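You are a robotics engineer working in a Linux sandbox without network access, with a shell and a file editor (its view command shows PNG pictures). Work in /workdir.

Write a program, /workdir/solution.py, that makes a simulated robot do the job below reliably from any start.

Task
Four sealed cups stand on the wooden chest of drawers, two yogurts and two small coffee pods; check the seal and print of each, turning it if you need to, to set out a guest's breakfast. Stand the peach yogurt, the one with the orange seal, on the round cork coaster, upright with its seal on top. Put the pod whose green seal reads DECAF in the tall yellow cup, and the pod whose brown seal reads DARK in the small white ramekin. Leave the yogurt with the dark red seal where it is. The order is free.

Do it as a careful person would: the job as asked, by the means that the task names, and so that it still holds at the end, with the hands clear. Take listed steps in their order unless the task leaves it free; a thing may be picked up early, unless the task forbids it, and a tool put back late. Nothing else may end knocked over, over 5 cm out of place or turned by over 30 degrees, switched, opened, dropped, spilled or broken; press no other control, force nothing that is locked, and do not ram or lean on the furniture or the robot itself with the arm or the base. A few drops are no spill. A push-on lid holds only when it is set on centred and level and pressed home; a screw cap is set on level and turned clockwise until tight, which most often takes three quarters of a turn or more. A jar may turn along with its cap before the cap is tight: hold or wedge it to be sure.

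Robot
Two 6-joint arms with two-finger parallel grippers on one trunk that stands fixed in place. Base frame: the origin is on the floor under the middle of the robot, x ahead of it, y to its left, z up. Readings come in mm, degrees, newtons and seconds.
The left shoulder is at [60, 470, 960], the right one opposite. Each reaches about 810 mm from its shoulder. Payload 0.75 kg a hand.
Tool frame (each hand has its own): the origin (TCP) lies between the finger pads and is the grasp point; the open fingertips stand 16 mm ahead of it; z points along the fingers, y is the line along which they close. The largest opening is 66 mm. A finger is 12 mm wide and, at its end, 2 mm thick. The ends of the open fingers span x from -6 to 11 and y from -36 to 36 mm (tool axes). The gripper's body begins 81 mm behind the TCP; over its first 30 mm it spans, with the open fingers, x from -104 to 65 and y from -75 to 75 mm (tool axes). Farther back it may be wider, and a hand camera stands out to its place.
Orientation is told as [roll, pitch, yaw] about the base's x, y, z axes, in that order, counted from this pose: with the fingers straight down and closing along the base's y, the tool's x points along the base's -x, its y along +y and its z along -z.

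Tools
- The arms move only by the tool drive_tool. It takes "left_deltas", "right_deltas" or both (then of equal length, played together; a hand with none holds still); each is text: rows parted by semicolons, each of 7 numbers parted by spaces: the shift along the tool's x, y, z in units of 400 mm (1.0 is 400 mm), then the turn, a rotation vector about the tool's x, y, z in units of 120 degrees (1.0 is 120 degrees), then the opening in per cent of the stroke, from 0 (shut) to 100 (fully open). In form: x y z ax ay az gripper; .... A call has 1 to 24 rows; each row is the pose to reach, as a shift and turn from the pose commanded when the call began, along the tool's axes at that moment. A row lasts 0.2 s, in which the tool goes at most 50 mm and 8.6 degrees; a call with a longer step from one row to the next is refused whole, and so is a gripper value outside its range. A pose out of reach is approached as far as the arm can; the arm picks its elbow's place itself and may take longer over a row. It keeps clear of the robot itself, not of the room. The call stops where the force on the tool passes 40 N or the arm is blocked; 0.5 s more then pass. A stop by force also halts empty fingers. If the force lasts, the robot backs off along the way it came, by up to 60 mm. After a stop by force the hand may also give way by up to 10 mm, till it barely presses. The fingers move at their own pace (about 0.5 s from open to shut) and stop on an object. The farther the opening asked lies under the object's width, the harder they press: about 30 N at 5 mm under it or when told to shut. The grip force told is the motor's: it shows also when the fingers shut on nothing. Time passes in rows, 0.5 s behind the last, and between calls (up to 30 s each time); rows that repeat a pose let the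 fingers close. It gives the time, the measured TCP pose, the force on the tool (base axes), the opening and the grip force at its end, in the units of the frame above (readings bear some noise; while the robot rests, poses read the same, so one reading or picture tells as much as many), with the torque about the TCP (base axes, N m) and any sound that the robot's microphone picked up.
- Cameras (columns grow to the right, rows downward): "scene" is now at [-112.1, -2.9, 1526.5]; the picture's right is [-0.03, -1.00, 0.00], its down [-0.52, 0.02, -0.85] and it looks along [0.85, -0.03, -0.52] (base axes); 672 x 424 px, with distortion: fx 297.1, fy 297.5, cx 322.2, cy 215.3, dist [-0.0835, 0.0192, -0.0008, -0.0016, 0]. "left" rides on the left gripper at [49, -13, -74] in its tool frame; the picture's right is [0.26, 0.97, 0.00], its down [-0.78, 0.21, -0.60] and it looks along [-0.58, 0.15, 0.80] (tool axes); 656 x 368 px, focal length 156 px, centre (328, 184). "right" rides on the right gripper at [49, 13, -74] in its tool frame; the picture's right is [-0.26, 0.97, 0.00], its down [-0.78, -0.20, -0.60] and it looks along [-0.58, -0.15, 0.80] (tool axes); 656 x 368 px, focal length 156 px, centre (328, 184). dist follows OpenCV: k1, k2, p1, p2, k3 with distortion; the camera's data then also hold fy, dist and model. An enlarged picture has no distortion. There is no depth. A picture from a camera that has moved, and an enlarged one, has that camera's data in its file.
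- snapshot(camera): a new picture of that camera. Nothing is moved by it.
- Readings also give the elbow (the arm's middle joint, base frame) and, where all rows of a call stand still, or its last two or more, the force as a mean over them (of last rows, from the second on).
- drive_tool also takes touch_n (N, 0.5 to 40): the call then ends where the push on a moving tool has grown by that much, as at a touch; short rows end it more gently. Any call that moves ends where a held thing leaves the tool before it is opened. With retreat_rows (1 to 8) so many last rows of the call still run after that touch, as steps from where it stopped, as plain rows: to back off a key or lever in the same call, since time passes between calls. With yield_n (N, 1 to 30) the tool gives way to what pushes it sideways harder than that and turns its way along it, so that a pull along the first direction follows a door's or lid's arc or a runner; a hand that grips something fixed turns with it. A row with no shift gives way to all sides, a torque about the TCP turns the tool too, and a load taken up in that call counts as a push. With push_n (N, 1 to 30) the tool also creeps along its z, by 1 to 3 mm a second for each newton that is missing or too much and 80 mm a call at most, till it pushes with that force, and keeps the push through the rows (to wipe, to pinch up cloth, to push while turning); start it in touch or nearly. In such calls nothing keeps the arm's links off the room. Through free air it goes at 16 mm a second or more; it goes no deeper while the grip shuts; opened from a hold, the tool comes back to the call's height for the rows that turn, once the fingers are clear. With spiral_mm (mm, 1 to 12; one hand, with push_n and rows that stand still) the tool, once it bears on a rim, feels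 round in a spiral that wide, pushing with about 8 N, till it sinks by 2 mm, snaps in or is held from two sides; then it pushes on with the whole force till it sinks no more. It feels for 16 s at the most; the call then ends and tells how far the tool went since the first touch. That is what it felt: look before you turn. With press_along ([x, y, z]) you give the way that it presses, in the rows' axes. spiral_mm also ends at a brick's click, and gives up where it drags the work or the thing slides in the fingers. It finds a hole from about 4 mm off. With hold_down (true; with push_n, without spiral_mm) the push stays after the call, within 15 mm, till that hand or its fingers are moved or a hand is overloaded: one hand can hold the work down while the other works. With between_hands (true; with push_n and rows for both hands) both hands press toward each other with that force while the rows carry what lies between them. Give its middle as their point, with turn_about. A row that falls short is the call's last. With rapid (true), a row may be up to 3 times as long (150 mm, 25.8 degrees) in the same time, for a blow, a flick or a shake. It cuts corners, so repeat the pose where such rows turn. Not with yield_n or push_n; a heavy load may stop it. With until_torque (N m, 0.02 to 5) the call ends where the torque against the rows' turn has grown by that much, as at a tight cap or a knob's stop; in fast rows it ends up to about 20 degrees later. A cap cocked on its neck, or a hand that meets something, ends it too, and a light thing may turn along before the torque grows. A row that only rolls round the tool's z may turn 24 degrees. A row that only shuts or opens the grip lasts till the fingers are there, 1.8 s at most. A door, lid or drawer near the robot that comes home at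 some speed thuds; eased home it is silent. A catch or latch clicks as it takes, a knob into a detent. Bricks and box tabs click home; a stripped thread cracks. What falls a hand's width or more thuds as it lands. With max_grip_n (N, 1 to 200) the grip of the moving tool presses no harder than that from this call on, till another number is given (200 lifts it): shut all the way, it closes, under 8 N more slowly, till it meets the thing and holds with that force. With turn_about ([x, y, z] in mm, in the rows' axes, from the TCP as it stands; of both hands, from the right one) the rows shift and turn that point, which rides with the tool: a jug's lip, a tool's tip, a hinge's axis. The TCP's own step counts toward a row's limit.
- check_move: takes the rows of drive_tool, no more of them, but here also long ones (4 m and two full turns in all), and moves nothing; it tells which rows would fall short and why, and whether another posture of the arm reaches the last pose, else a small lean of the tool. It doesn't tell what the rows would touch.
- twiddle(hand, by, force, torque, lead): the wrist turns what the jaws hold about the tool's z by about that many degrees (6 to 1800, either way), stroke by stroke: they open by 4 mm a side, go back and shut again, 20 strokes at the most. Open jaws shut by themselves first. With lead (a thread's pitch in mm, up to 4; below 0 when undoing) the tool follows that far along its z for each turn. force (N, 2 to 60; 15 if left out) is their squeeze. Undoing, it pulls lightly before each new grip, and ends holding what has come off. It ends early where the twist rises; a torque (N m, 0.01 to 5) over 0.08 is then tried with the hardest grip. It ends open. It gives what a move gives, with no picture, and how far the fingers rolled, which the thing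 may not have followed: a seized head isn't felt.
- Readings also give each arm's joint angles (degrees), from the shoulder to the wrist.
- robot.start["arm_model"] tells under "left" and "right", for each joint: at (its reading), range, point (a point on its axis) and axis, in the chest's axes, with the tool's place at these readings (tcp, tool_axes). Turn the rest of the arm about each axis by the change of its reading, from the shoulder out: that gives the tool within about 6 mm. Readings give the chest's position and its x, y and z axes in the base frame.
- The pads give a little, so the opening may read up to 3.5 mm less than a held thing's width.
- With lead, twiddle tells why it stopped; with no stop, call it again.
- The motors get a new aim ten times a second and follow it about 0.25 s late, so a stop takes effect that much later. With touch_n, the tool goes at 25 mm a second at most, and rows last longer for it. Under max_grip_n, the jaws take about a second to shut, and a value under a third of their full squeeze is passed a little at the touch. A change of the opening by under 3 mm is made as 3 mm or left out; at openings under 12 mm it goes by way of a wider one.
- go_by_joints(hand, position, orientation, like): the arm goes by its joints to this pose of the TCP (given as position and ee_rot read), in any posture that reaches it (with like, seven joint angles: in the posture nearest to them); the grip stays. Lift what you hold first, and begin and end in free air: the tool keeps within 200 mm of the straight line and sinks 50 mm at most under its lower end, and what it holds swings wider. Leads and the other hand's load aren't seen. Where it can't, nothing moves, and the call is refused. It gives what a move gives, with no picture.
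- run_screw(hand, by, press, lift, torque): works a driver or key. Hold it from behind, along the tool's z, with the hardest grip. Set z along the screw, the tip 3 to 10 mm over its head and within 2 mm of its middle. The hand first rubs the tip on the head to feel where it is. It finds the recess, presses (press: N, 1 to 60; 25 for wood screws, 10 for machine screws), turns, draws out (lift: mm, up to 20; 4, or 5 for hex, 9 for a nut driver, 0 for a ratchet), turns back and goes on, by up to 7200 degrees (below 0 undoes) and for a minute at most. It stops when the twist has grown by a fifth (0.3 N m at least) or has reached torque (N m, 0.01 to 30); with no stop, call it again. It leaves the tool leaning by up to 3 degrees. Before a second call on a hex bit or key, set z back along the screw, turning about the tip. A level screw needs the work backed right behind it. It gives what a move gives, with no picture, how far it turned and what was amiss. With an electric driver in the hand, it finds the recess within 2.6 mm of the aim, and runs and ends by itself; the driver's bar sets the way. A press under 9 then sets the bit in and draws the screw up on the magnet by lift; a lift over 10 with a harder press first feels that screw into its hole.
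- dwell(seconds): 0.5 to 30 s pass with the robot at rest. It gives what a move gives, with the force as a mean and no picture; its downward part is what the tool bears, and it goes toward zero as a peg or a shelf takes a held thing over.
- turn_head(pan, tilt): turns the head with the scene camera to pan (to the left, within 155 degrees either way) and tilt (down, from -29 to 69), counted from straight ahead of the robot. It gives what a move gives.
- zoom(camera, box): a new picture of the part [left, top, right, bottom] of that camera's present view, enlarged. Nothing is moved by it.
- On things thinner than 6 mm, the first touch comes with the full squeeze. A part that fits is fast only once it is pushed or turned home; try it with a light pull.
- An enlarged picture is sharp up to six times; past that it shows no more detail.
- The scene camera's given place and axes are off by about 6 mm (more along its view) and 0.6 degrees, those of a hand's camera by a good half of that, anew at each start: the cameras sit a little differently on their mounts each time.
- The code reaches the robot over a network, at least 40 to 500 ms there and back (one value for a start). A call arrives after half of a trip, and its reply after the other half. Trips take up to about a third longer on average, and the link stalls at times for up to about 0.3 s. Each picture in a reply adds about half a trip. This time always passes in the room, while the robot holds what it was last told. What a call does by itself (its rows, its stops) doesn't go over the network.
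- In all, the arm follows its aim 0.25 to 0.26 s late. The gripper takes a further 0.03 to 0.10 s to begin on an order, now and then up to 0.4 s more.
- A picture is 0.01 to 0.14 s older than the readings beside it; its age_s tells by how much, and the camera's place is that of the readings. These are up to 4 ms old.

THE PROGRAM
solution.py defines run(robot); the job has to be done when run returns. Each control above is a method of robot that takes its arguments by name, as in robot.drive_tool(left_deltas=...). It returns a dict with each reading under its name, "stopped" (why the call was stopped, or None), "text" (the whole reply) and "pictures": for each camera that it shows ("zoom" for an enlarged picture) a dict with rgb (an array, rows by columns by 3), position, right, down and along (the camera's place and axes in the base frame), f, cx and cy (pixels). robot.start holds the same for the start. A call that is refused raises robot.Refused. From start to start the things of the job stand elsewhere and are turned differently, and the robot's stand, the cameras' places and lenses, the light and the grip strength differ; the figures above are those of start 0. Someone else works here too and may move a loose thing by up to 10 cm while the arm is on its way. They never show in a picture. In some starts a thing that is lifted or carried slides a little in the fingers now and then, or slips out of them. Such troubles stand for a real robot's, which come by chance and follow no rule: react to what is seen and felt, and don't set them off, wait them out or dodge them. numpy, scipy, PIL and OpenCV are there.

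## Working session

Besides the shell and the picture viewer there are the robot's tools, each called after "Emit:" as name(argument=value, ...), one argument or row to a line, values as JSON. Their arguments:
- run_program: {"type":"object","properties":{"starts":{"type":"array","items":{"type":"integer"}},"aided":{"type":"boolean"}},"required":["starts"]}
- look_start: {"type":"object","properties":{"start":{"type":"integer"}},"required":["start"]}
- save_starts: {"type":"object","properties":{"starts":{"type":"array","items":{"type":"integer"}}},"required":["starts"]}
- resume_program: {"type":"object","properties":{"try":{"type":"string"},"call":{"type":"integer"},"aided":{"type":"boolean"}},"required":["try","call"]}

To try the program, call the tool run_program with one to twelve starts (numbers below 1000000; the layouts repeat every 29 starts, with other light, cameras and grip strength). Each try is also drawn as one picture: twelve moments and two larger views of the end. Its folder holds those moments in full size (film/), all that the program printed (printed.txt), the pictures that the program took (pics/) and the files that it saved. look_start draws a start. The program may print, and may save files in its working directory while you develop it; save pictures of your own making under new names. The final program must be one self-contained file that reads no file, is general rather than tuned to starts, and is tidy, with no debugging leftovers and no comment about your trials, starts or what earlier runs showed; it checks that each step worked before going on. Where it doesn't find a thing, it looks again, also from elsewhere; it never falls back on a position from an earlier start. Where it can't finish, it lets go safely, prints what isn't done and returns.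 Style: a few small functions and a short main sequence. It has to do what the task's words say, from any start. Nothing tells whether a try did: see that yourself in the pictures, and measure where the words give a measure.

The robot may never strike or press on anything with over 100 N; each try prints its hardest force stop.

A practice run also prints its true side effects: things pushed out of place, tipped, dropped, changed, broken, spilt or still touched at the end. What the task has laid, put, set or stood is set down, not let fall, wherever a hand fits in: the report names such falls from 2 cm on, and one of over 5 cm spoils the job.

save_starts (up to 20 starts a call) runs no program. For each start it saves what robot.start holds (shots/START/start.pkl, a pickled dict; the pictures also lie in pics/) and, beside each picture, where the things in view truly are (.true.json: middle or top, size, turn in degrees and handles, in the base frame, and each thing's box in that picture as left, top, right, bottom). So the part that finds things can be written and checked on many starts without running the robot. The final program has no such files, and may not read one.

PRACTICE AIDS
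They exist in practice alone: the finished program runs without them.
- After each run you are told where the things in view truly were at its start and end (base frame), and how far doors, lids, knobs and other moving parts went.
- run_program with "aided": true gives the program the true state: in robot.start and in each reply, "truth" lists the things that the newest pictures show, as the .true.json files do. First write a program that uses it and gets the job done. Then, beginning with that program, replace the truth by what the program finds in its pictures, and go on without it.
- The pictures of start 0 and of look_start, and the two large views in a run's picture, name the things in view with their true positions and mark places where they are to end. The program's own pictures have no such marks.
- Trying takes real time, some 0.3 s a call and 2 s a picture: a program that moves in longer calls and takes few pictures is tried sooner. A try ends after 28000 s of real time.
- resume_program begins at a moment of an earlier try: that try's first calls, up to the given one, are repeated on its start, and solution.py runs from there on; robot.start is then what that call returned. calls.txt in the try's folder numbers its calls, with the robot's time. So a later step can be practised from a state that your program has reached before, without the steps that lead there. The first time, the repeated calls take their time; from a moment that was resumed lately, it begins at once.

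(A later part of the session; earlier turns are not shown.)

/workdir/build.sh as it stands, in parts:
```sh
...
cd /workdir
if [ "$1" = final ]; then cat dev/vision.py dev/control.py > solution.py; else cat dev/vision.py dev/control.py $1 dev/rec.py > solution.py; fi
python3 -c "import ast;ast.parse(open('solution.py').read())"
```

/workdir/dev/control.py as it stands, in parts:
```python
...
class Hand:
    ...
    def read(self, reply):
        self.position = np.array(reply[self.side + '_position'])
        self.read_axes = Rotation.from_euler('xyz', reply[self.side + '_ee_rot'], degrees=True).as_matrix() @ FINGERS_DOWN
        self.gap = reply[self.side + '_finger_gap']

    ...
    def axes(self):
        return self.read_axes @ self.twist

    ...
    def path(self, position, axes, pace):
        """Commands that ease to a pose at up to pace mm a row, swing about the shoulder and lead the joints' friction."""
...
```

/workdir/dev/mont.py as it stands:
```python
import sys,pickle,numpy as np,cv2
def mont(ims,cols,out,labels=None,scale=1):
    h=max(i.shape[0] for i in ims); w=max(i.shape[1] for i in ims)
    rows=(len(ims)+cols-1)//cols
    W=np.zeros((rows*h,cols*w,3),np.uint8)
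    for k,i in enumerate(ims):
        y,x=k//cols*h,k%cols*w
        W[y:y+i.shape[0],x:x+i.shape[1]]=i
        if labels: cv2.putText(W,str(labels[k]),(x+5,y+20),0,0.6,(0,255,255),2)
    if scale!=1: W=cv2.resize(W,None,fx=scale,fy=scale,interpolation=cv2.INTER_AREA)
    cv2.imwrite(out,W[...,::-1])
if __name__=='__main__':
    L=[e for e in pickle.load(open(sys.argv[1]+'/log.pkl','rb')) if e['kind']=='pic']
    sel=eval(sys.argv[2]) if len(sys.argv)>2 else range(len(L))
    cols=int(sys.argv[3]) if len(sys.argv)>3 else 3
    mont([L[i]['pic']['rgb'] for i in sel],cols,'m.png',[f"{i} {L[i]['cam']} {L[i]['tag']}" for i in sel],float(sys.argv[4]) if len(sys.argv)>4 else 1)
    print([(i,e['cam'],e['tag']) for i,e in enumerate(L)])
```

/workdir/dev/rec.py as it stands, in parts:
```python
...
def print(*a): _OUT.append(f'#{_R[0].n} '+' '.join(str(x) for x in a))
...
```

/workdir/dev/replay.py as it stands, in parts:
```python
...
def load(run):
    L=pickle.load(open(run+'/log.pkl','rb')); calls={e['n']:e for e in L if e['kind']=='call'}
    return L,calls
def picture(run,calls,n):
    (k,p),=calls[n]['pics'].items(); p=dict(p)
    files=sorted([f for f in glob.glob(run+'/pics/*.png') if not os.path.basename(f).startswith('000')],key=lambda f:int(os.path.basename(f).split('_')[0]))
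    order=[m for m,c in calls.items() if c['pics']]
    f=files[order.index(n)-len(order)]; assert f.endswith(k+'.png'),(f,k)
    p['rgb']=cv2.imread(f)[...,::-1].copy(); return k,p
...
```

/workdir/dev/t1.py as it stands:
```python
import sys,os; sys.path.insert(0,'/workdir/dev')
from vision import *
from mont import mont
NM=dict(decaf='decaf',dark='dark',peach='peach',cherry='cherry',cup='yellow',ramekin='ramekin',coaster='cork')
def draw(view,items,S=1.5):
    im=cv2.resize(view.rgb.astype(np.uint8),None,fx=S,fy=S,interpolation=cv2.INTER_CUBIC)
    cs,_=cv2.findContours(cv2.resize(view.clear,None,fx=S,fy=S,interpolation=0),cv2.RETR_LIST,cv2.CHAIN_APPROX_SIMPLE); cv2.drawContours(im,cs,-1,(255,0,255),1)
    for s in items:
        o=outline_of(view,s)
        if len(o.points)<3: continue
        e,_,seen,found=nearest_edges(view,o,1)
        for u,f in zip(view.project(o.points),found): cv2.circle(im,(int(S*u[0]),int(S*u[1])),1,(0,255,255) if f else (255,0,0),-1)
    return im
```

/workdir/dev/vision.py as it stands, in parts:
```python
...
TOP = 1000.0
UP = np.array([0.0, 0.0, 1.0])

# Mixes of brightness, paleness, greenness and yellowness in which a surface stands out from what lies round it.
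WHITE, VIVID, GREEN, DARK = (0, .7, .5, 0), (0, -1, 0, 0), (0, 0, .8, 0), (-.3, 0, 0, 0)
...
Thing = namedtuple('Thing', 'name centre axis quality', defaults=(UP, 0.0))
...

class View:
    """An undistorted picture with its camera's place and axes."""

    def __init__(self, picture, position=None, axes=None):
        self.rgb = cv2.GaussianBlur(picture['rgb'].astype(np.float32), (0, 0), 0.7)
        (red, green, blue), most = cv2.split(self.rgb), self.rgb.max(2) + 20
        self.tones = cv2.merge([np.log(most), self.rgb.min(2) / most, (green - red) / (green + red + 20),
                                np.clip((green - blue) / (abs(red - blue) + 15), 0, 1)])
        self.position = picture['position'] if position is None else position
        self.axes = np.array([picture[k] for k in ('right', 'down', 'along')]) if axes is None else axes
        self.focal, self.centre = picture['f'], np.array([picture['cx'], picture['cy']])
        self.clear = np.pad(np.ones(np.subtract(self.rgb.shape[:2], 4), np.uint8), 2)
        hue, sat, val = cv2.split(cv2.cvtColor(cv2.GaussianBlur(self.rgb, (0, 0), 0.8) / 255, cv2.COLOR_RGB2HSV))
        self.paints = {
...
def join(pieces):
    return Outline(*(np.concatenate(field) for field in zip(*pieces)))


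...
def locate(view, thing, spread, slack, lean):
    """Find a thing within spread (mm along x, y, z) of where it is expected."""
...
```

```bash
cd /workdir && cat dev/evalcast.py && cat dev/rec.py && cat dev/resurvey.py && ls runs && ls shots | wc -l && nproc
```

```text
import sys; sys.path.insert(0,'/workdir/dev')
from replay import *
import vision
CASTS=[(1,1,1),(.76,1,1.17),(.66,1,1.27),(1.15,1,.82)]
runs=sorted(sum([glob.glob(a) for a in sys.argv[1:]],[]))
res={}
for run in runs:
    L,calls=load(run)
    for e in L:
        if e['kind']!='locate' or not 0<e['spread'][0]<50: continue
        k,p=picture(run,calls,e['n'])
        for c in CASTS:
            q=dict(p); q['rgb']=np.clip(p['rgb']*np.array(c),0,255).astype(np.uint8)
            v=View(q,e['position'],e['axes']); v.clear=np.unpackbits(e['clear'])[:v.clear.size].reshape(v.clear.shape).copy()
            s=locate(v,Thing(*e['thing']),e['spread'],e['slack'],e['lean'])
            res.setdefault(c,{}).setdefault(s.name,[]).append((s.quality,np.linalg.norm(s.centre-e['out'][1])))
for c,r in res.items():
    print(c,' | '.join(f"{n[:4]} q{np.min(np.array(v)[:,0]):.2f}/{np.mean(np.array(v)[:,0]):.2f} e{np.max(np.array(v)[:,1]):.1f}" for n,v in r.items()))


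# ---- development recorder ----
import pickle as _pk, traceback as _tb, builtins as _bi
_LOG=[]
class _Rec:
    def __init__(s,r):
        s._r=r; s.start=r.start; s.Refused=r.Refused; s.n=0; s.truth={}
        _LOG.append(dict(kind='start',r={k:v for k,v in r.start.items() if k!='pictures'}))
        s.note(r.start,True)
    def note(s,r,quiet=False):
        for t in r.get('truth') or []:
            if 'napkin' in t['name'] or 'door' in t['name'] or 'drawer' in t['name']: continue
            k=t['name'].split()[0]; c=np.array(t['centre']); old=s.truth.get(k)
            if not quiet and (old is None or np.linalg.norm(c-old[0])>1.8 or abs(t.get('tilt',0)-old[1])>2): print('        T',k,c.tolist(),t.get('tilt'))
            elif old is not None: continue
            s.truth[k]=(c,t.get('tilt',0))
    def __getattr__(s,name):
        f=getattr(s._r,name)
        def call(**kw):
            r=f(**kw); s.n+=1
            _LOG.append(dict(kind='call',n=s.n,name=name,kw=kw,r={k:v for k,v in r.items() if k!='pictures'},pics={k:{a:b for a,b in p.items() if a!='rgb'} for k,p in r.get('pictures',{}).items()}))
            extra=[l for l in r['text'].split('\n') if not l.startswith(('stops so far','time','left_','right_','chest','head','taken','left joints','right joints')) and 'times; it has' not in l]
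            if extra or r['stopped']: print('NOTE',name,'STOPPED' if r['stopped'] else '',(r['stopped'] or '')[:70],[e for e in extra if not e.startswith('stopped')])
            s.note(r)
            return r
        return call
_OUT=[]
def print(*a): _OUT.append(f'#{_R[0].n} '+' '.join(str(x) for x in a))
_locate=locate
_np=np; np.set_printoptions(suppress=True,precision=1,linewidth=200)
def locate(view,thing,spread,slack,lean):
    s=_locate(view,thing,spread,slack,lean)
    if spread[0]<50 or s.quality>.4: _LOG.append(dict(kind='locate',n=getattr(view,'n',_R[0].n),thing=tuple(thing),spread=spread,slack=slack,lean=lean,position=view.position,axes=view.axes,clear=np.packbits(view.clear),out=tuple(s)))
    if spread[0]<50: print('  held' if spread[0]==0 else '  see',s.name,s.centre,'moved',s.centre-thing.centre,'lean %.1f q %.2f'%(np.degrees(np.arccos(np.clip(s.axis@thing.axis,-1,1))),s.quality))
    return s
def _wrap(owner,name,after):
    f=getattr(owner,name) if owner else globals()[name]
    def g(*a,**k):
        try: r=f(*a,**k)
        except Trouble as t:
            if not hasattr(t,'told'): t.told=1; print('TROUBLE',name,t)
            raise
        after(r,*a,**k); return r
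    setattr(owner,name,g) if owner else globals().__setitem__(name,g)
_vi=View.__init__
def _vinit(s,*a,**k): _vi(s,*a,**k); s.n=_R[0].n
View.__init__=_vinit
_wrap(Hand,'glide',lambda r,h,p,*a,**k: print('     glide',h.side[0],p.round(),'miss',p-h.position,'gap',h.gap))
_wrap(Hand,'grip',lambda r,h,o,**k: print('  grip',round(o,1),'gap',h.gap))
_wrap(Hand,'sight',lambda r,h,*a: print('      twist',Rotation.from_matrix(h.twist).as_rotvec(degrees=True),r.centre))
_wrap(None,'mount_from_fingers',lambda r,*a: print('  mount',r[0],round(r[1],2)))
_wrap(None,'search',lambda r,*a: print('SURVEY',' '.join(f"{n[:4]}({t.centre[0]:.0f},{t.centre[1]:.0f}){t.quality:.2f}"+(f'AX{t.axis}' if t.axis[2]<.9 else '') for n,t in r.items())))
_wrap(None,'plan',lambda r,h,t,j: print('PLAN',j.name,r[0].side,[Rotation.from_matrix(a@FINGERS_DOWN).as_euler('xyz',degrees=True).round()[1:].tolist() for a in r[1:]]))
_wrap(None,'put_back',lambda *a: print('NOTE put back'))
_wrap(None,'hand_areas',lambda *a: print('NOTE hand view'))
for _n in ('search_further','check_unmoved','pick','place','move'): _wrap(None,_n,lambda *a: None)
_run=run; _R=[None]
def run(robot):
    _R[0]=_Rec(robot)
    try: _run(_R[0])
    except Exception: print('CRASH',_tb.format_exc())
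    finally:
        _pk.dump(_LOG,open('log.pkl','wb')); open('out.txt','w').write('\n'.join(_OUT)+'\n')
        _bi.print('\n'.join(l[:160] for l in _OUT if any(k in l for k in('NOTE','TROUBLE','CRASH','Not done','not done'))))
import sys,glob,os,json; sys.path.insert(0,'/workdir'); sys.path.insert(0,'/workdir/dev')
import importlib.util,cv2,numpy as np
spec=importlib.util.spec_from_file_location('s','/workdir/dev/final_v8.py'); S=importlib.util.module_from_spec(spec); spec.loader.exec_module(S)
def pic(f):
    j=json.load(open(f[:-4]+'.json')); j=j.get('camera',j) if isinstance(j.get('camera'),dict) else j
    p={k:(np.array(v,float) if isinstance(v,list) else v) for k,v in j.items()}; p['rgb']=cv2.imread(f)[...,::-1].copy(); return p
def surveys(d,last):
    z=sorted(glob.glob(d+'/pics/*_zoom.png'),key=lambda f:int(os.path.basename(f).split('_')[0]))
    for i in range(len(z)-3*last,len(z),3):
        yield z[i+1],S.search([(S.View(pic(f)),m,S.AREA_SPREAD) for f,m in zip(z[i:i+3],S.AREAS)])
if __name__=='__main__':
  for d in sorted(sum([glob.glob(a) for a in sys.argv[2:]],[])):
    for f,T in surveys(d,int(sys.argv[1])):
        print(d[-4:],os.path.basename(f),' '.join(f"{n[:4]}({t.centre[0]:.0f},{t.centre[1]:.0f}){t.quality:.2f}" for n,t in T.items() if n in('peach','coaster','dark','ramekin','decaf')))
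002_start1
004_start0
005_start0
006_start0
007_start1
007_start18
007_start2
007_start4
008_start18
009_start18
010_start18
010_start2
010_start3
010_start4
010_start5
010_start6
011_start18
011_start4
011_start7
011_start8
012_start11
012_start18
012_start23
012_start24
012_start25
012_start26
013_start1053
013_start1054
013_start1056
013_start1057
013_start1058
013_start1059
013_start1060
013_start1061
014_start1063
014_start1064
014_start1065
014_start1066
015_start1064
015_start1065
015_start1066
015_start1071
015_start1072
016_start2001
016_start2002
016_start2003
016_start2004
016_start2005
016_start2006
017_start2010
017_start2011
017_start2012
017_start2013
017_start2014
018_start2015
018_start2016
018_start2017
018_start2018
018_start2019
018_start2020
018_start2021
018_start2022
019_start1071
019_start1072
020_start2023
020_start2024
020_start2025
020_start2026
020_start2027
020_start2028
021_start2007
021_start2008
021_start2009
021_start2029
021_start2039
021_start2040
021_start2041
021_start2042
021_start2043
60
2
```

```bash
cd /workdir && ls runs/*start2027* runs/*start2027*/pics | head -100; cat dev/quals.sh dev/ends.py dev/show.py dev/replay.py
```

```text
runs/020_start2027:
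calls.txt
film
film.png
pics
printed.txt
solution.py

runs/020_start2027/pics:
000_left.json
000_left.png
000_right.json
000_right.png
000_scene.json
000_scene.png
007_scene.json
007_scene.png
008_zoom.json
008_zoom.png
009_zoom.json
009_zoom.png
010_zoom.json
010_zoom.png
013_scene.json
013_scene.png
014_zoom.json
014_zoom.png
015_zoom.json
015_zoom.png
016_zoom.json
016_zoom.png
017_left.json
017_left.png
020_left.json
020_left.png
023_left.json
023_left.png
030_left.json
030_left.png
032_left.json
032_left.png
041_scene.json
041_scene.png
042_zoom.json
042_zoom.png
043_zoom.json
043_zoom.png
044_zoom.json
044_zoom.png
045_scene.json
045_scene.png
046_zoom.json
046_zoom.png
047_zoom.json
047_zoom.png
048_zoom.json
048_zoom.png
051_scene.json
051_scene.png
052_zoom.json
052_zoom.png
053_zoom.json
053_zoom.png
054_zoom.json
054_zoom.png
055_right.json
055_right.png
058_right.json
058_right.png
062_right.json
062_right.png
068_right.json
068_right.png
071_right.json
071_right.png
080_scene.json
080_scene.png
081_zoom.json
081_zoom.png
082_zoom.json
082_zoom.png
083_zoom.json
083_zoom.png
084_scene.json
084_scene.png
085_zoom.json
085_zoom.png
086_zoom.json
086_zoom.png
087_zoom.json
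087_zoom.png
090_scene.json
090_scene.png
091_zoom.json
091_zoom.png
092_zoom.json
092_zoom.png
093_zoom.json
093_zoom.png
094_left.json
#!/bin/sh
for d in "$@"; do echo "$(basename $d): $(grep -E '^#[0-9]+ +(see|held) ' $d/out.txt | awk '{printf "%s%s%s ", ($2=="held"?"h":""), substr($3,1,3), substr($NF,2)}')"; done
import sys,glob,os; sys.path.insert(0,'/workdir/dev')
import cv2,numpy as np
from mont import mont
ims=[];lab=[]
for d in sorted(sum([glob.glob(a) for a in sys.argv[1:]],[])):
    z=sorted(glob.glob(d+'/pics/*_zoom.png'),key=lambda f:int(os.path.basename(f).split('_')[0]))[-3:][::-1]
    row=[cv2.imread(f)[...,::-1] for f in z]
    ims.append(np.concatenate([cv2.resize(i,(int(i.shape[1]*190/i.shape[0]),190),interpolation=cv2.INTER_AREA) for i in row],1)); lab.append(d.split('start')[-1])
mont(ims,2,'/workdir/m.png',lab,min(1,1800/2/max(i.shape[1] for i in ims)))
import sys; sys.path.insert(0,'/workdir/dev')
from replay import *
# usage: show.py cols scale run:start:n,n ... [raw]
cols=int(sys.argv[1]); S=float(sys.argv[2]); ims=[];lab=[]; raw='raw' in sys.argv
for a in sys.argv[3:]:
    if a=='raw': continue
    run=rundir(a); L,calls=load(run)
    for n in map(int,a.split(':')[2].split(',')):
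        k,p=picture(run,calls,n); es=[e for e in L if e['kind']=='locate' and e['n']==n and (k!='zoom' or e['out'][3]>.4)]
        v=view_of(run,calls,es[-1])[1] if es else View(p)
        im=cv2.resize(p['rgb'],None,fx=S,fy=S,interpolation=cv2.INTER_CUBIC) if raw else draw(v,[Thing(*e['out']) for e in es],S)
        ims.append(im[:int(240*S),int(150*S):int(510*S)].copy() if k in('left','right') else cv2.resize(im,(int(360*S),int(360*S*im.shape[0]/im.shape[1])),interpolation=cv2.INTER_AREA)[:int(240*S)]); lab.append(f"{a.split(':')[1]}/{n} "+' '.join(f"{e['out'][0][:3]}{e['out'][3]:.2f}" for e in es if k!='zoom'))
mont(ims,cols,'/workdir/m.png',lab)
import sys,os,json,glob; sys.path.insert(0,'/workdir/dev')
import pickle,numpy as np,cv2
from vision import *
from mont import mont
from t1 import draw
def rundir(a):
    a=a.split(':'); return glob.glob(f'/workdir/runs/{int(a[0]):03d}_start'+(a[1] if len(a)>1 else '*'))[0]
def load(run):
    L=pickle.load(open(run+'/log.pkl','rb')); calls={e['n']:e for e in L if e['kind']=='call'}
    return L,calls
def picture(run,calls,n):
    (k,p),=calls[n]['pics'].items(); p=dict(p)
    files=sorted([f for f in glob.glob(run+'/pics/*.png') if not os.path.basename(f).startswith('000')],key=lambda f:int(os.path.basename(f).split('_')[0]))
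    order=[m for m,c in calls.items() if c['pics']]
    f=files[order.index(n)-len(order)]; assert f.endswith(k+'.png'),(f,k)
    p['rgb']=cv2.imread(f)[...,::-1].copy(); return k,p
def view_of(run,calls,e):
    k,p=picture(run,calls,e['n']); v=View(p,e['position'],e['axes']); v.clear=np.unpackbits(e['clear'])[:v.clear.size].reshape(v.clear.shape).copy(); return k,v
if __name__=='__main__':
    run=rundir(sys.argv[1]); L,calls=load(run)
    sel=eval(sys.argv[2]) if len(sys.argv)>2 else None
    ims=[];lab=[]
    for n,c in calls.items():
        if not c['pics']: continue
        k,p=picture(run,calls,n)
        if (sel is None and k in('scene','zoom')) or (sel is not None and n not in sel): continue
        es=[e for e in L if e['kind']=='locate' and e['n']==n]
        v=view_of(run,calls,es[-1])[1] if es else View(p)
        im=draw(v,[Thing(*e['out']) for e in es if k!='zoom' or e['out'][3]>.4],1.3)
        ims.append(im[:300,190:660].copy() if k in('left','right') and len(sys.argv)<5 else im); lab.append(f"{n} "+' '.join(f"{e['out'][0][:3]}{e['out'][3]:.2f}" for e in es if k!='zoom' or e['out'][3]>.4))
    cols=int(sys.argv[3]) if len(sys.argv)>3 else 4
    mont(ims,cols,'/workdir/m.png',lab,min(1,1700/cols/max(i.shape[1] for i in ims)))
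```

```bash
cd /workdir && cat > dev/wp.py <<'E'
import glob,os,cv2,numpy as np,sys,pickle
def white(rgb,share=0.03):
    p=cv2.blur(rgb.astype(np.float32),(3,3))[::2,::2].reshape(-1,3)
    p=p[p.max(1)<250]
    low=p.min(1)
    sel=p[low>=np.quantile(low,1-share)]
    m=np.median(sel/sel[:,1:2],0)
    return m[0],m[2],np.median(sel[:,1])
if __name__=='__main__':
  out={}
  for d in sorted(glob.glob('runs/01[3-9]*')+glob.glob('runs/02*')):
    line=d[5:]
    for k in('scene','zoom','left','right'):
        fs=[f for f in sorted(glob.glob(f'{d}/pics/*_{k}.png'))]
        if not fs: continue
        w=np.array([white(cv2.imread(f)[...,::-1]) for f in fs]); out[d,k]=(fs,w)
        line+=f" | {k[0]} R{w[:,0].min():.2f}-{w[:,0].max():.2f} B{w[:,1].min():.2f}-{w[:,1].max():.2f} G{np.median(w[:,2]):.0f}"
    print(line)
  pickle.dump(out,open('/tmp/wp.pkl','wb'))
E
python3 dev/wp.py
```

```text
013_start1053 | s R1.01-1.01 B0.97-0.99 G186 | z R1.01-1.05 B0.94-0.99 G171 | l R0.99-1.03 B0.97-1.02 G224 | r R1.00-1.03 B0.98-1.02 G190
013_start1054 | s R1.09-1.09 B0.96-0.97 G189 | z R1.09-1.14 B0.91-0.97 G166 | l R0.99-1.03 B0.97-1.01 G219 | r R1.00-1.01 B0.98-1.01 G183
013_start1056 | s R1.02-1.02 B1.00-1.00 G193 | z R1.03-1.07 B0.94-1.00 G179 | l R1.04-1.07 B0.93-0.98 G212 | r R1.02-1.04 B0.97-1.00 G191
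013_start1057 | s R1.03-1.03 B0.97-0.97 G200 | z R1.04-1.08 B0.92-0.96 G180 | l R1.01-1.05 B0.95-0.99 G196 | r R0.99-1.01 B0.97-1.01 G162
013_start1058 | s R1.02-1.06 B0.95-1.00 G202 | z R1.02-1.06 B0.95-1.01 G177 | l R1.02-1.05 B0.95-0.99 G213 | r R1.00-1.02 B0.98-1.01 G201
013_start1059 | s R0.99-1.00 B0.99-1.02 G182 | z R1.00-1.03 B0.97-1.01 G158 | l R0.98-1.02 B0.98-1.03 G223 | r R1.04-1.05 B0.96-0.99 G203
013_start1060 | s R0.99-0.99 B0.98-0.98 G205 | z R0.99-1.03 B0.93-0.98 G187 | l R1.03-1.07 B0.96-1.00 G228 | r R1.00-1.01 B0.98-1.01 G198
013_start1061 | s R1.01-1.01 B0.98-0.98 G216 | z R1.02-1.05 B0.93-0.98 G190 | l R1.01-1.05 B0.95-1.00 G228 | r R1.01-1.03 B0.97-0.99 G201
014_start1063 | s R1.03-1.04 B0.96-0.96 G193 | z R1.03-1.08 B0.90-0.96 G174 | l R1.00-1.03 B0.95-0.99 G215 | r R0.99-1.01 B0.97-1.00 G167
014_start1064 | s R1.00-1.01 B1.02-1.03 G200 | z R1.01-1.04 B0.98-1.02 G188 | l R1.01-1.05 B0.93-0.97 G218 | r R1.02-1.04 B0.96-0.99 G188
014_start1065 | s R1.00-1.00 B0.99-1.00 G178 | z R1.00-1.05 B0.94-1.00 G164 | l R0.96-0.99 B1.00-1.05 G218 | r R1.04-1.05 B0.99-1.01 G172
014_start1066 | s R1.01-1.01 B1.00-1.00 G204 | z R1.02-1.06 B0.95-1.01 G186 | l R1.00-1.04 B0.96-1.00 G212 | r R1.02-1.05 B0.94-0.98 G179
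015_start1064 | s R1.00-1.01 B1.02-1.03 G200 | z R1.01-1.04 B0.98-1.02 G187 | l R1.01-1.05 B0.93-0.97 G214 | r R1.02-1.04 B0.96-1.00 G184
015_start1065 | s R1.00-1.00 B0.99-1.00 G178 | z R1.00-1.05 B0.94-1.00 G158 | l R0.96-0.99 B1.00-1.05 G220 | r R1.04-1.05 B0.99-1.01 G173
015_start1066 | s R1.01-1.01 B1.00-1.00 G204 | z R1.01-1.06 B0.95-1.01 G192 | l R1.00-1.04 B0.96-1.00 G208 | r R1.02-1.05 B0.94-0.98 G179
015_start1071 | s R1.01-1.01 B0.97-0.98 G192 | z R1.01-1.04 B0.94-0.99 G176 | l R1.00-1.04 B0.98-1.02 G206 | r R1.00-1.01 B0.98-1.01 G186
015_start1072 | s R1.01-1.03 B0.92-0.93 G200 | z R1.01-1.05 B0.91-0.96 G168 | l R1.01-1.05 B0.95-0.99 G209 | r R1.01-1.02 B0.98-1.01 G187
016_start2001 | s R1.03-1.03 B0.98-0.99 G209 | z R1.03-1.07 B0.95-0.99 G181 | l R1.00-1.03 B0.98-1.01 G210 | r R0.97-0.98 B1.01-1.04 G184
016_start2002 | s R1.02-1.03 B0.97-0.99 G187 | z R1.03-1.06 B0.93-0.98 G156 | l R1.01-1.05 B0.94-0.99 G200 | r R1.05-1.06 B0.95-0.98 G199
016_start2003 | s R1.00-1.00 B0.99-1.00 G195 | z R1.00-1.04 B0.95-1.00 G179 | l R1.04-1.07 B0.94-0.98 G220 | r R1.00-1.01 B0.97-1.00 G177
016_start2004 | s R1.02-1.03 B0.96-0.99 G204 | z R1.02-1.05 B0.94-0.99 G183 | l R1.02-1.06 B0.97-1.02 G217 | r R1.01-1.03 B0.97-1.01 G187
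016_start2005 | s R1.03-1.03 B0.97-0.97 G212 | z R1.03-1.07 B0.92-0.97 G199 | l R1.00-1.03 B0.95-1.00 G211 | r R1.01-1.02 B0.97-0.99 G180
016_start2006 | s R0.96-0.96 B1.01-1.01 G179 | z R0.96-0.99 B0.98-1.03 G160 | l R1.01-1.04 B0.96-1.00 G200 | r R1.00-1.01 B0.99-1.01 G183
017_start2010 | s R1.04-1.04 B0.95-0.96 G171 | z R1.03-1.08 B0.92-0.97 G161 | l R1.05-1.08 B0.94-0.98 G203 | r R1.02-1.07 B0.95-1.00 G230
017_start2011 | s R1.00-1.00 B1.00-1.00 G197 | z R0.99-1.03 B0.98-1.03 G170 | l R1.00-1.03 B0.96-1.00 G199 | r R0.97-0.99 B0.98-1.01 G177
017_start2012 | s R1.00-1.00 B0.99-0.99 G174 | z R1.00-1.04 B0.94-0.99 G156 | l R1.00-1.03 B0.96-1.00 G216 | r R1.02-1.03 B0.98-1.00 G200
017_start2013 | s R1.01-1.02 B1.00-1.00 G207 | z R1.02-1.07 B0.94-1.00 G192 | l R1.02-1.06 B0.96-1.00 G227 | r R1.00-1.02 B0.96-1.00 G185
017_start2014 | s R0.99-1.00 B1.00-1.02 G202 | z R1.00-1.03 B0.97-1.01 G174 | l R1.03-1.06 B0.95-0.99 G209 | r R1.02-1.04 B0.96-0.99 G190
018_start2015 | s R1.01-1.01 B0.98-1.00 G208 | z R1.01-1.05 B0.95-1.00 G178 | l R1.01-1.04 B0.96-1.00 G195 | r R0.98-1.00 B0.99-1.02 G205
018_start2016 | s R1.09-1.12 B0.93-0.97 G187 | z R1.10-1.14 B0.92-0.96 G162 | l R1.03-1.07 B0.95-1.00 G215 | r R1.00-1.02 B0.99-1.02 G192
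018_start2017 | s R1.02-1.02 B0.98-0.98 G210 | z R1.02-1.06 B0.93-0.98 G189 | l R1.01-1.04 B0.98-1.01 G214 | r R1.02-1.05 B0.98-1.01 G176
018_start2018 | s R0.99-1.00 B1.01-1.02 G177 | z R1.00-1.03 B0.96-1.01 G161 | l R1.00-1.04 B0.96-1.00 G224 | r R1.01-1.03 B0.97-1.00 G191
018_start2019 | s R0.99-1.00 B0.99-1.00 G191 | z R1.00-1.04 B0.93-1.00 G177 | l R1.00-1.06 B0.93-0.99 G214 | r R1.01-1.03 B0.95-1.00 G170
018_start2020 | s R1.00-1.01 B0.98-1.00 G195 | z R1.00-1.04 B0.96-1.00 G174 | l R0.96-0.99 B1.00-1.04 G222 | r R0.97-0.99 B1.00-1.03 G192
018_start2021 | s R1.02-1.02 B0.99-0.99 G200 | z R1.02-1.06 B0.94-0.99 G180 | l R1.00-1.03 B0.97-1.01 G216 | r R1.04-1.05 B0.97-0.99 G200
018_start2022 | s R1.00-1.01 B1.01-1.03 G203 | z R1.00-1.04 B0.98-1.03 G184 | l R1.00-1.04 B0.97-1.01 G209 | r R1.05-1.07 B0.94-0.97 G186
019_start1071 | s R1.01-1.01 B0.97-0.98 G192 | z R1.01-1.05 B0.94-0.99 G186 | l R1.00-1.04 B0.97-1.02 G211 | r R1.00-1.01 B0.98-1.01 G181
019_start1072 | s R1.01-1.03 B0.92-0.94 G200 | z R1.01-1.05 B0.91-0.96 G176 | l R1.01-1.05 B0.95-0.99 G213 | r R1.01-1.02 B0.98-1.01 G189
020_start2023 | s R1.02-1.02 B1.00-1.00 G191 | z R1.02-1.06 B0.95-1.00 G169 | l R0.99-1.03 B0.97-1.01 G213 | r R1.05-1.06 B0.96-0.99 G188
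020_start2024 | s R1.02-1.03 B0.96-0.98 G185 | z R1.02-1.08 B0.90-0.98 G170 | l R1.02-1.05 B0.92-0.96 G227 | r R1.02-1.04 B0.96-0.99 G196
020_start2025 | s R1.03-1.04 B0.98-0.98 G179 | z R1.04-1.09 B0.92-0.97 G158 | l R0.99-1.02 B0.97-1.02 G196 | r R1.03-1.05 B0.93-0.97 G171
020_start2026 | s R1.01-1.02 B1.00-1.00 G212 | z R1.02-1.06 B0.95-1.00 G195 | l R1.04-1.08 B0.95-0.99 G227 | r R1.00-1.03 B0.95-0.99 G193
020_start2027 | s R1.04-1.05 B0.97-0.98 G191 | z R1.05-1.10 B0.91-0.98 G165 | l R0.78-0.91 B0.99-1.14 G215 | r R0.98-0.99 B0.98-1.00 G184
020_start2028 | s R1.02-1.02 B0.98-0.98 G187 | z R1.02-1.06 B0.93-0.98 G167 | l R1.04-1.07 B0.94-0.98 G189 | r R1.00-1.01 B0.98-1.01 G198
021_start2007 | s R1.03-1.03 B0.98-0.99 G204 | z R1.03-1.07 B0.94-0.99 G188 | l R1.01-1.05 B0.97-1.01 G227 | r R1.00-1.01 B0.98-1.00 G200
021_start2008 | s R1.02-1.03 B0.96-0.98 G192 | z R1.03-1.06 B0.94-0.98 G181 | l R1.02-1.05 B0.97-1.02 G212 | r R1.02-1.04 B0.95-0.99 G192
021_start2009 | s R1.01-1.01 B0.98-0.99 G204 | z R1.01-1.05 B0.94-0.99 G188 | l R1.02-1.06 B0.95-0.99 G227 | r R1.01-1.03 B0.95-0.98 G184
021_start2029 | s R1.03-1.04 B0.97-0.99 G185 | z R1.04-1.08 B0.93-0.99 G173 | l R0.99-1.02 B0.96-1.00 G233 | r R1.01-1.02 B0.97-0.99 G193
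021_start2039 | s R1.02-1.02 B1.00-1.00 G214 | z R1.02-1.07 B0.94-1.00 G186 | l R1.01-1.05 B0.91-0.96 G239 | r R1.04-1.06 B0.95-0.98 G181
021_start2040 | s R0.99-0.99 B0.99-1.01 G198 | z R0.98-1.05 B0.93-1.01 G186 | l R1.02-1.06 B0.94-0.98 G216 | r R1.03-1.05 B0.97-1.00 G185
021_start2041 | s R1.03-1.03 B0.99-1.01 G191 | z R1.03-1.08 B0.95-1.02 G171 | l R1.02-1.05 B0.95-0.99 G224 | r R0.93-0.94 B0.99-1.02 G201
021_start2042 | s R1.03-1.04 B0.95-0.95 G201 | z R1.03-1.07 B0.92-0.97 G171 | l R1.02-1.06 B0.97-1.01 G219 | r R1.00-1.02 B0.98-1.01 G196
021_start2043 | s R0.89-0.90 B1.05-1.07 G199 | z R0.90-0.93 B1.01-1.06 G179 | l R0.96-0.99 B1.00-1.04 G207 | r R1.03-1.06 B0.93-0.97 G188
```

```bash
cd /workdir && cat > /tmp/v.py <<'E'
import sys; sys.path.insert(0,'/workdir/dev')
import glob,cv2,numpy as np,os
from wp import white
from mont import mont
ims=[];lab=[]
for f in sorted(glob.glob('runs/020_start2027/pics/*_left.png')):
    im=cv2.imread(f)[...,::-1].copy(); w=white(im)
    print(f,np.round(w,2),'clip',(im>=250).mean((0,1)).round(3))
    ims.append(im); lab.append(os.path.basename(f)[:3]+' R%.2f B%.2f'%w[:2])
mont(ims[:12],3,'/workdir/m.png',lab[:12],0.9)
E
python3 /tmp/v.py
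```

```text
runs/020_start2027/pics/000_left.png [  0.91   0.99 177.17] clip [0.    0.    0.002]
runs/020_start2027/pics/017_left.png [  0.79   1.07 211.11] clip [0.    0.001 0.03 ]
runs/020_start2027/pics/020_left.png [  0.78   1.12 205.11] clip [0.    0.001 0.04 ]
runs/020_start2027/pics/023_left.png [  0.78   1.14 201.89] clip [0.    0.    0.028]
runs/020_start2027/pics/030_left.png [  0.78   1.11 220.  ] clip [0.    0.028 0.092]
runs/020_start2027/pics/032_left.png [  0.78   1.11 218.11] clip [0.    0.008 0.082]
runs/020_start2027/pics/094_left.png [  0.78   1.1  212.11] clip [0.    0.007 0.038]
runs/020_start2027/pics/097_left.png [  0.78   1.11 220.  ] clip [0.    0.029 0.059]
runs/020_start2027/pics/100_left.png [  0.78   1.11 218.44] clip [0.    0.024 0.05 ]
runs/020_start2027/pics/106_left.png [  0.78   1.1  220.44] clip [0.    0.023 0.049]
runs/020_start2027/pics/108_left.png [  0.78   1.11 216.11] clip [0.    0.008 0.045]
runs/020_start2027/pics/128_left.png [  0.79   1.08 214.11] clip [0.    0.    0.034]
runs/020_start2027/pics/130_left.png [  0.78   1.11 215.67] clip [0.    0.003 0.048]
runs/020_start2027/pics/134_left.png [  0.78   1.11 218.56] clip [0.    0.016 0.048]
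runs/020_start2027/pics/140_left.png [  0.78   1.11 201.89] clip [0.    0.001 0.031]
runs/020_start2027/pics/143_left.png [  0.78   1.11 212.  ] clip [0.    0.003 0.037]
```

View /workdir/m.png

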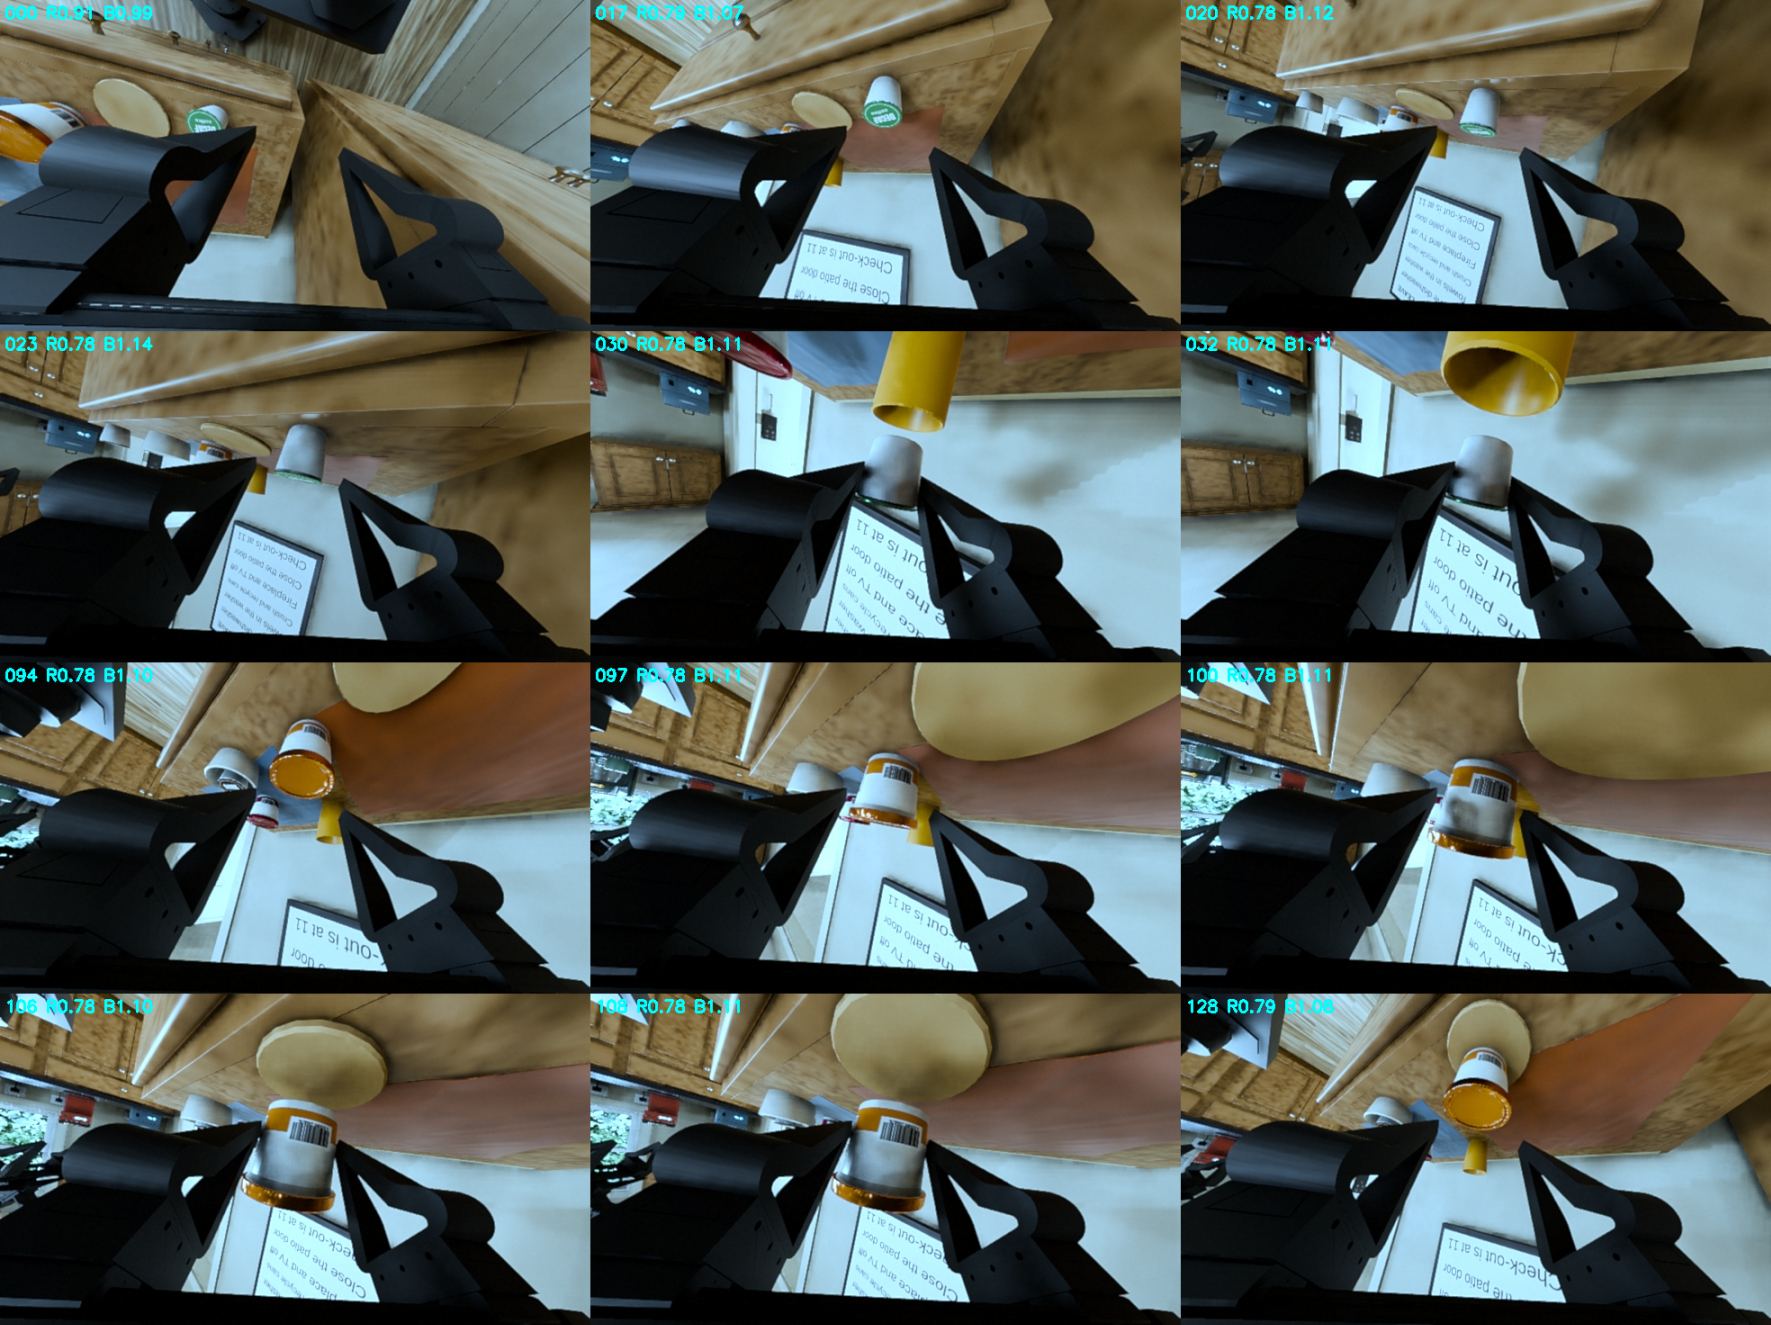

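```bash
cd /workdir && cat > dev/wp2.py <<'E'
import glob,os,cv2,numpy as np,sys,pickle
def white(rgb,share,rounds):
    p=rgb[::2,::2].reshape(-1,3); p=p[p.max(1)<250]+1
    tint=np.ones(3)
    for _ in range(rounds):
        low=(p/tint).min(1)
        sel=p[low>=np.quantile(low,1-share)]
        tint=np.median(sel/sel[:,1:2],0)
    return tint
CASTS=[(1,1,1),(.76,1,1.17),(.66,1,1.27),(1.15,1,.82),(1.3,1,.7),(.85,1,.85)]
rng=np.random.default_rng(0)
for k in('zoom','left','right'):
    fs=[f for f in sorted(glob.glob(f'runs/0[12]*/pics/*_{k}.png')) if '/000_' not in f and '2027' not in f]
    fs=rng.choice(fs,150,replace=False)
    ims=[cv2.imread(f)[...,::-1].astype(np.float32) for f in fs]
    for share,rounds in((.03,1),(.03,2),(.01,1),(.01,2)):
        base=np.array([white(cv2.GaussianBlur(i,(0,0),.7),share,rounds) for i in ims])
        line=f'{k} {share} {rounds} base {np.median(base,0).round(3)} sd {base.std(0).round(3)}'
        for c in CASTS[1:]:
            e=np.array([white(cv2.GaussianBlur(np.clip(i*c,0,255).astype(np.float32),(0,0),.7),share,rounds) for i in ims])/c/base
            line+=' | %.2f/%.2f'%(np.median(abs(np.log(e)).max(1)),abs(np.log(e)).max())
        print(line,flush=True)
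E
python3 dev/wp2.py
```

```text
zoom 0.03 1 base [1.035 1.    0.968] sd [0.028 0.    0.028] | 0.00/0.04 | 0.01/0.09 | 0.00/0.01 | 0.00/0.05 | 0.00/0.00
zoom 0.03 2 base [1.036 1.    0.968] sd [0.029 0.    0.028] | 0.00/0.04 | 0.00/0.08 | 0.00/0.02 | 0.00/0.05 | 0.00/0.00
zoom 0.01 1 base [1.023 1.    0.982] sd [0.029 0.    0.029] | 0.01/0.05 | 0.01/0.08 | 0.00/0.04 | 0.00/0.07 | 0.00/0.00
zoom 0.01 2 base [1.024 1.    0.981] sd [0.029 0.    0.03 ] | 0.00/0.04 | 0.01/0.08 | 0.00/0.04 | 0.00/0.06 | 0.00/0.00
left 0.03 1 base [1.013 1.    0.995] sd [0.021 0.    0.018] | 0.00/0.13 | 0.05/0.19 | 0.00/0.08 | 0.02/0.14 | 0.00/0.01
left 0.03 2 base [1.013 1.    0.995] sd [0.022 0.    0.019] | 0.00/0.05 | 0.04/0.09 | 0.00/0.09 | 0.03/0.14 | 0.00/0.02
left 0.01 1 base [1.012 1.    0.996] sd [0.021 0.    0.018] | 0.01/0.11 | 0.05/0.20 | 0.00/0.11 | 0.05/0.20 | 0.00/0.00
left 0.01 2 base [1.012 1.    0.995] sd [0.021 0.    0.018] | 0.00/0.09 | 0.04/0.18 | 0.00/0.11 | 0.05/0.20 | 0.00/0.00
right 0.03 1 base [1.013 1.    0.999] sd [0.021 0.    0.017] | 0.00/0.14 | 0.01/0.16 | 0.00/0.03 | 0.01/0.07 | 0.00/0.00
right 0.03 2 base [1.013 1.    0.999] sd [0.021 0.    0.017] | 0.00/0.11 | 0.00/0.14 | 0.00/0.04 | 0.00/0.07 | 0.00/0.00
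right 0.01 1 base [1.009 1.    1.001] sd [0.021 0.    0.016] | 0.00/0.14 | 0.01/0.15 | 0.00/0.07 | 0.01/0.13 | 0.00/0.02
right 0.01 2 base [1.01  1.    1.001] sd [0.021 0.    0.017] | 0.00/0.14 | 0.00/0.15 | 0.00/0.08 | 0.00/0.13 | 0.00/0.03
```

```bash
cd /workdir && cp dev/vision.py dev/vision_v8.py && python3 - <<'E'
s=open('dev/vision.py').read()
s=s.replace('''class View:
    """An undistorted picture with its camera's place and axes."""

    def __init__(self, picture, position=None, axes=None):
        self.rgb = cv2.GaussianBlur(picture['rgb'].astype(np.float32), (0, 0), 0.7)
''','''def white_balanced(rgb):
    """A picture without its camera's colour cast, which is judged by the palest parts that are not overexposed."""
    pixels = rgb[rgb.max(2) < 250] + 1
    palest = pixels[pixels.min(1) >= np.quantile(pixels.min(1), 0.97)]
    return (rgb * WARM_WHITE / np.median(palest / palest[:, 1:2], 0)).astype(np.float32)


class View:
    """An undistorted picture with its camera's place and axes."""

    def __init__(self, picture, position=None, axes=None):
        self.rgb = white_balanced(cv2.GaussianBlur(picture['rgb'].astype(np.float32), (0, 0), 0.7))
''')
s=s.replace('''UP = np.array([0.0, 0.0, 1.0])
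''','''UP = np.array([0.0, 0.0, 1.0])
WARM_WHITE = np.array([1.025, 1.0, 0.985])
''')
open('dev/vision.py','w').write(s)
E
cat > dev/evalcast2.py <<'E'
import sys; sys.path.insert(0,'/workdir/dev')
from replay import *
import vision, vision_v8
CASTS=eval(sys.argv[1])
runs=sorted(sum([glob.glob(a) for a in sys.argv[2:]],[]))
res={}
for run in runs:
    L,calls=load(run)
    for e in L:
        if e['kind']!='locate' or not 0<e['spread'][0]<50: continue
        k,p=picture(run,calls,e['n'])
        for c in CASTS:
          for M in (vision_v8,vision):
            q=dict(p); q['rgb']=np.clip(p['rgb']*np.array(c),0,255).astype(np.uint8)
            v=M.View(q,e['position'],e['axes']); v.clear=np.unpackbits(e['clear'])[:v.clear.size].reshape(v.clear.shape).copy()
            s=M.locate(v,M.Thing(*e['thing']),e['spread'],e['slack'],e['lean'])
            res.setdefault((c,M.__name__),{}).setdefault(s.name,[]).append((s.quality,np.linalg.norm(s.centre-e['out'][1])))
for c,r in res.items():
    print(c,' | '.join(f"{n[:4]} q{np.min(np.array(v)[:,0]):.2f}/{np.mean(np.array(v)[:,0]):.2f} e{np.max(np.array(v)[:,1]):.1f}" for n,v in r.items()))
E
ls runs/*/log.pkl | wc -l; ls runs/01[6-9]*/log.pkl
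(time python3 dev/evalcast2.py '[(1,1,1)]' 'runs/01[678]_*' > /tmp/a.txt) 2>/tmp/a.err &
time python3 dev/evalcast2.py '[(.76,1,1.12),(.66,1,1.27),(1.2,1,.82)]' 'runs/018_start201[5-9]'; wait; cat /tmp/a.txt /tmp/a.err
```

```text
62
runs/016_start2001/log.pkl
runs/016_start2002/log.pkl
runs/016_start2003/log.pkl
runs/016_start2004/log.pkl
runs/016_start2005/log.pkl
runs/016_start2006/log.pkl
runs/017_start2010/log.pkl
runs/017_start2011/log.pkl
runs/017_start2012/log.pkl
runs/017_start2013/log.pkl
runs/017_start2014/log.pkl
runs/018_start2015/log.pkl
runs/018_start2016/log.pkl
runs/018_start2017/log.pkl
runs/018_start2018/log.pkl
runs/018_start2019/log.pkl
runs/018_start2020/log.pkl
runs/018_start2021/log.pkl
runs/018_start2022/log.pkl
runs/019_start1071/log.pkl
runs/019_start1072/log.pkl
((0.76, 1, 1.12), 'vision_v8') deca q0.54/0.78 e3.5 | cup q0.78/0.90 e1.0 | dark q0.00/0.22 e52.2 | rame q0.84/0.89 e1.0 | peac q0.54/0.69 e5.0 | coas q0.82/0.95 e2.4
((0.76, 1, 1.12), 'vision') deca q0.61/0.84 e1.3 | cup q0.85/0.92 e0.8 | dark q0.64/0.84 e1.4 | rame q0.85/0.89 e0.3 | peac q0.72/0.82 e0.8 | coas q0.91/0.95 e0.2
((0.66, 1, 1.27), 'vision_v8') deca q0.07/0.29 e35.7 | cup q0.83/0.90 e3.3 | dark q0.00/0.00 e13.3 | rame q0.00/0.00 e44.3 | peac q0.00/0.31 e24.6 | coas q0.00/0.20 e47.5
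((0.66, 1, 1.27), 'vision') deca q0.66/0.85 e1.2 | cup q0.84/0.91 e0.9 | dark q0.63/0.84 e1.6 | rame q0.84/0.89 e0.2 | peac q0.72/0.81 e1.4 | coas q0.91/0.95 e0.8
((1.2, 1, 0.82), 'vision_v8') deca q0.00/0.02 e12.9 | cup q0.82/0.91 e2.1 | dark q0.00/0.31 e13.3 | rame q0.00/0.01 e40.4 | peac q0.00/0.16 e61.7 | coas q0.91/0.95 e0.4
((1.2, 1, 0.82), 'vision') deca q0.63/0.83 e1.3 | cup q0.85/0.92 e0.8 | dark q0.64/0.84 e1.6 | rame q0.85/0.88 e0.4 | peac q0.71/0.82 e1.1 | coas q0.90/0.94 e0.2
((1, 1, 1), 'vision_v8') deca q0.61/0.86 e0.0 | cup q0.21/0.86 e0.0 | dark q0.64/0.87 e0.0 | rame q0.29/0.87 e0.0 | peac q0.48/0.81 e0.0 | coas q0.27/0.93 e0.0
((1, 1, 1), 'vision') deca q0.61/0.86 e4.0 | cup q0.20/0.86 e28.6 | dark q0.65/0.87 e1.7 | rame q0.21/0.86 e6.3 | peac q0.48/0.81 e4.1 | coas q0.32/0.93 e41.9

real	2m45.566s
user	2m41.384s
sys	0m2.548s
real	1m51.858s
user	1m47.957s
sys	0m2.001s
```

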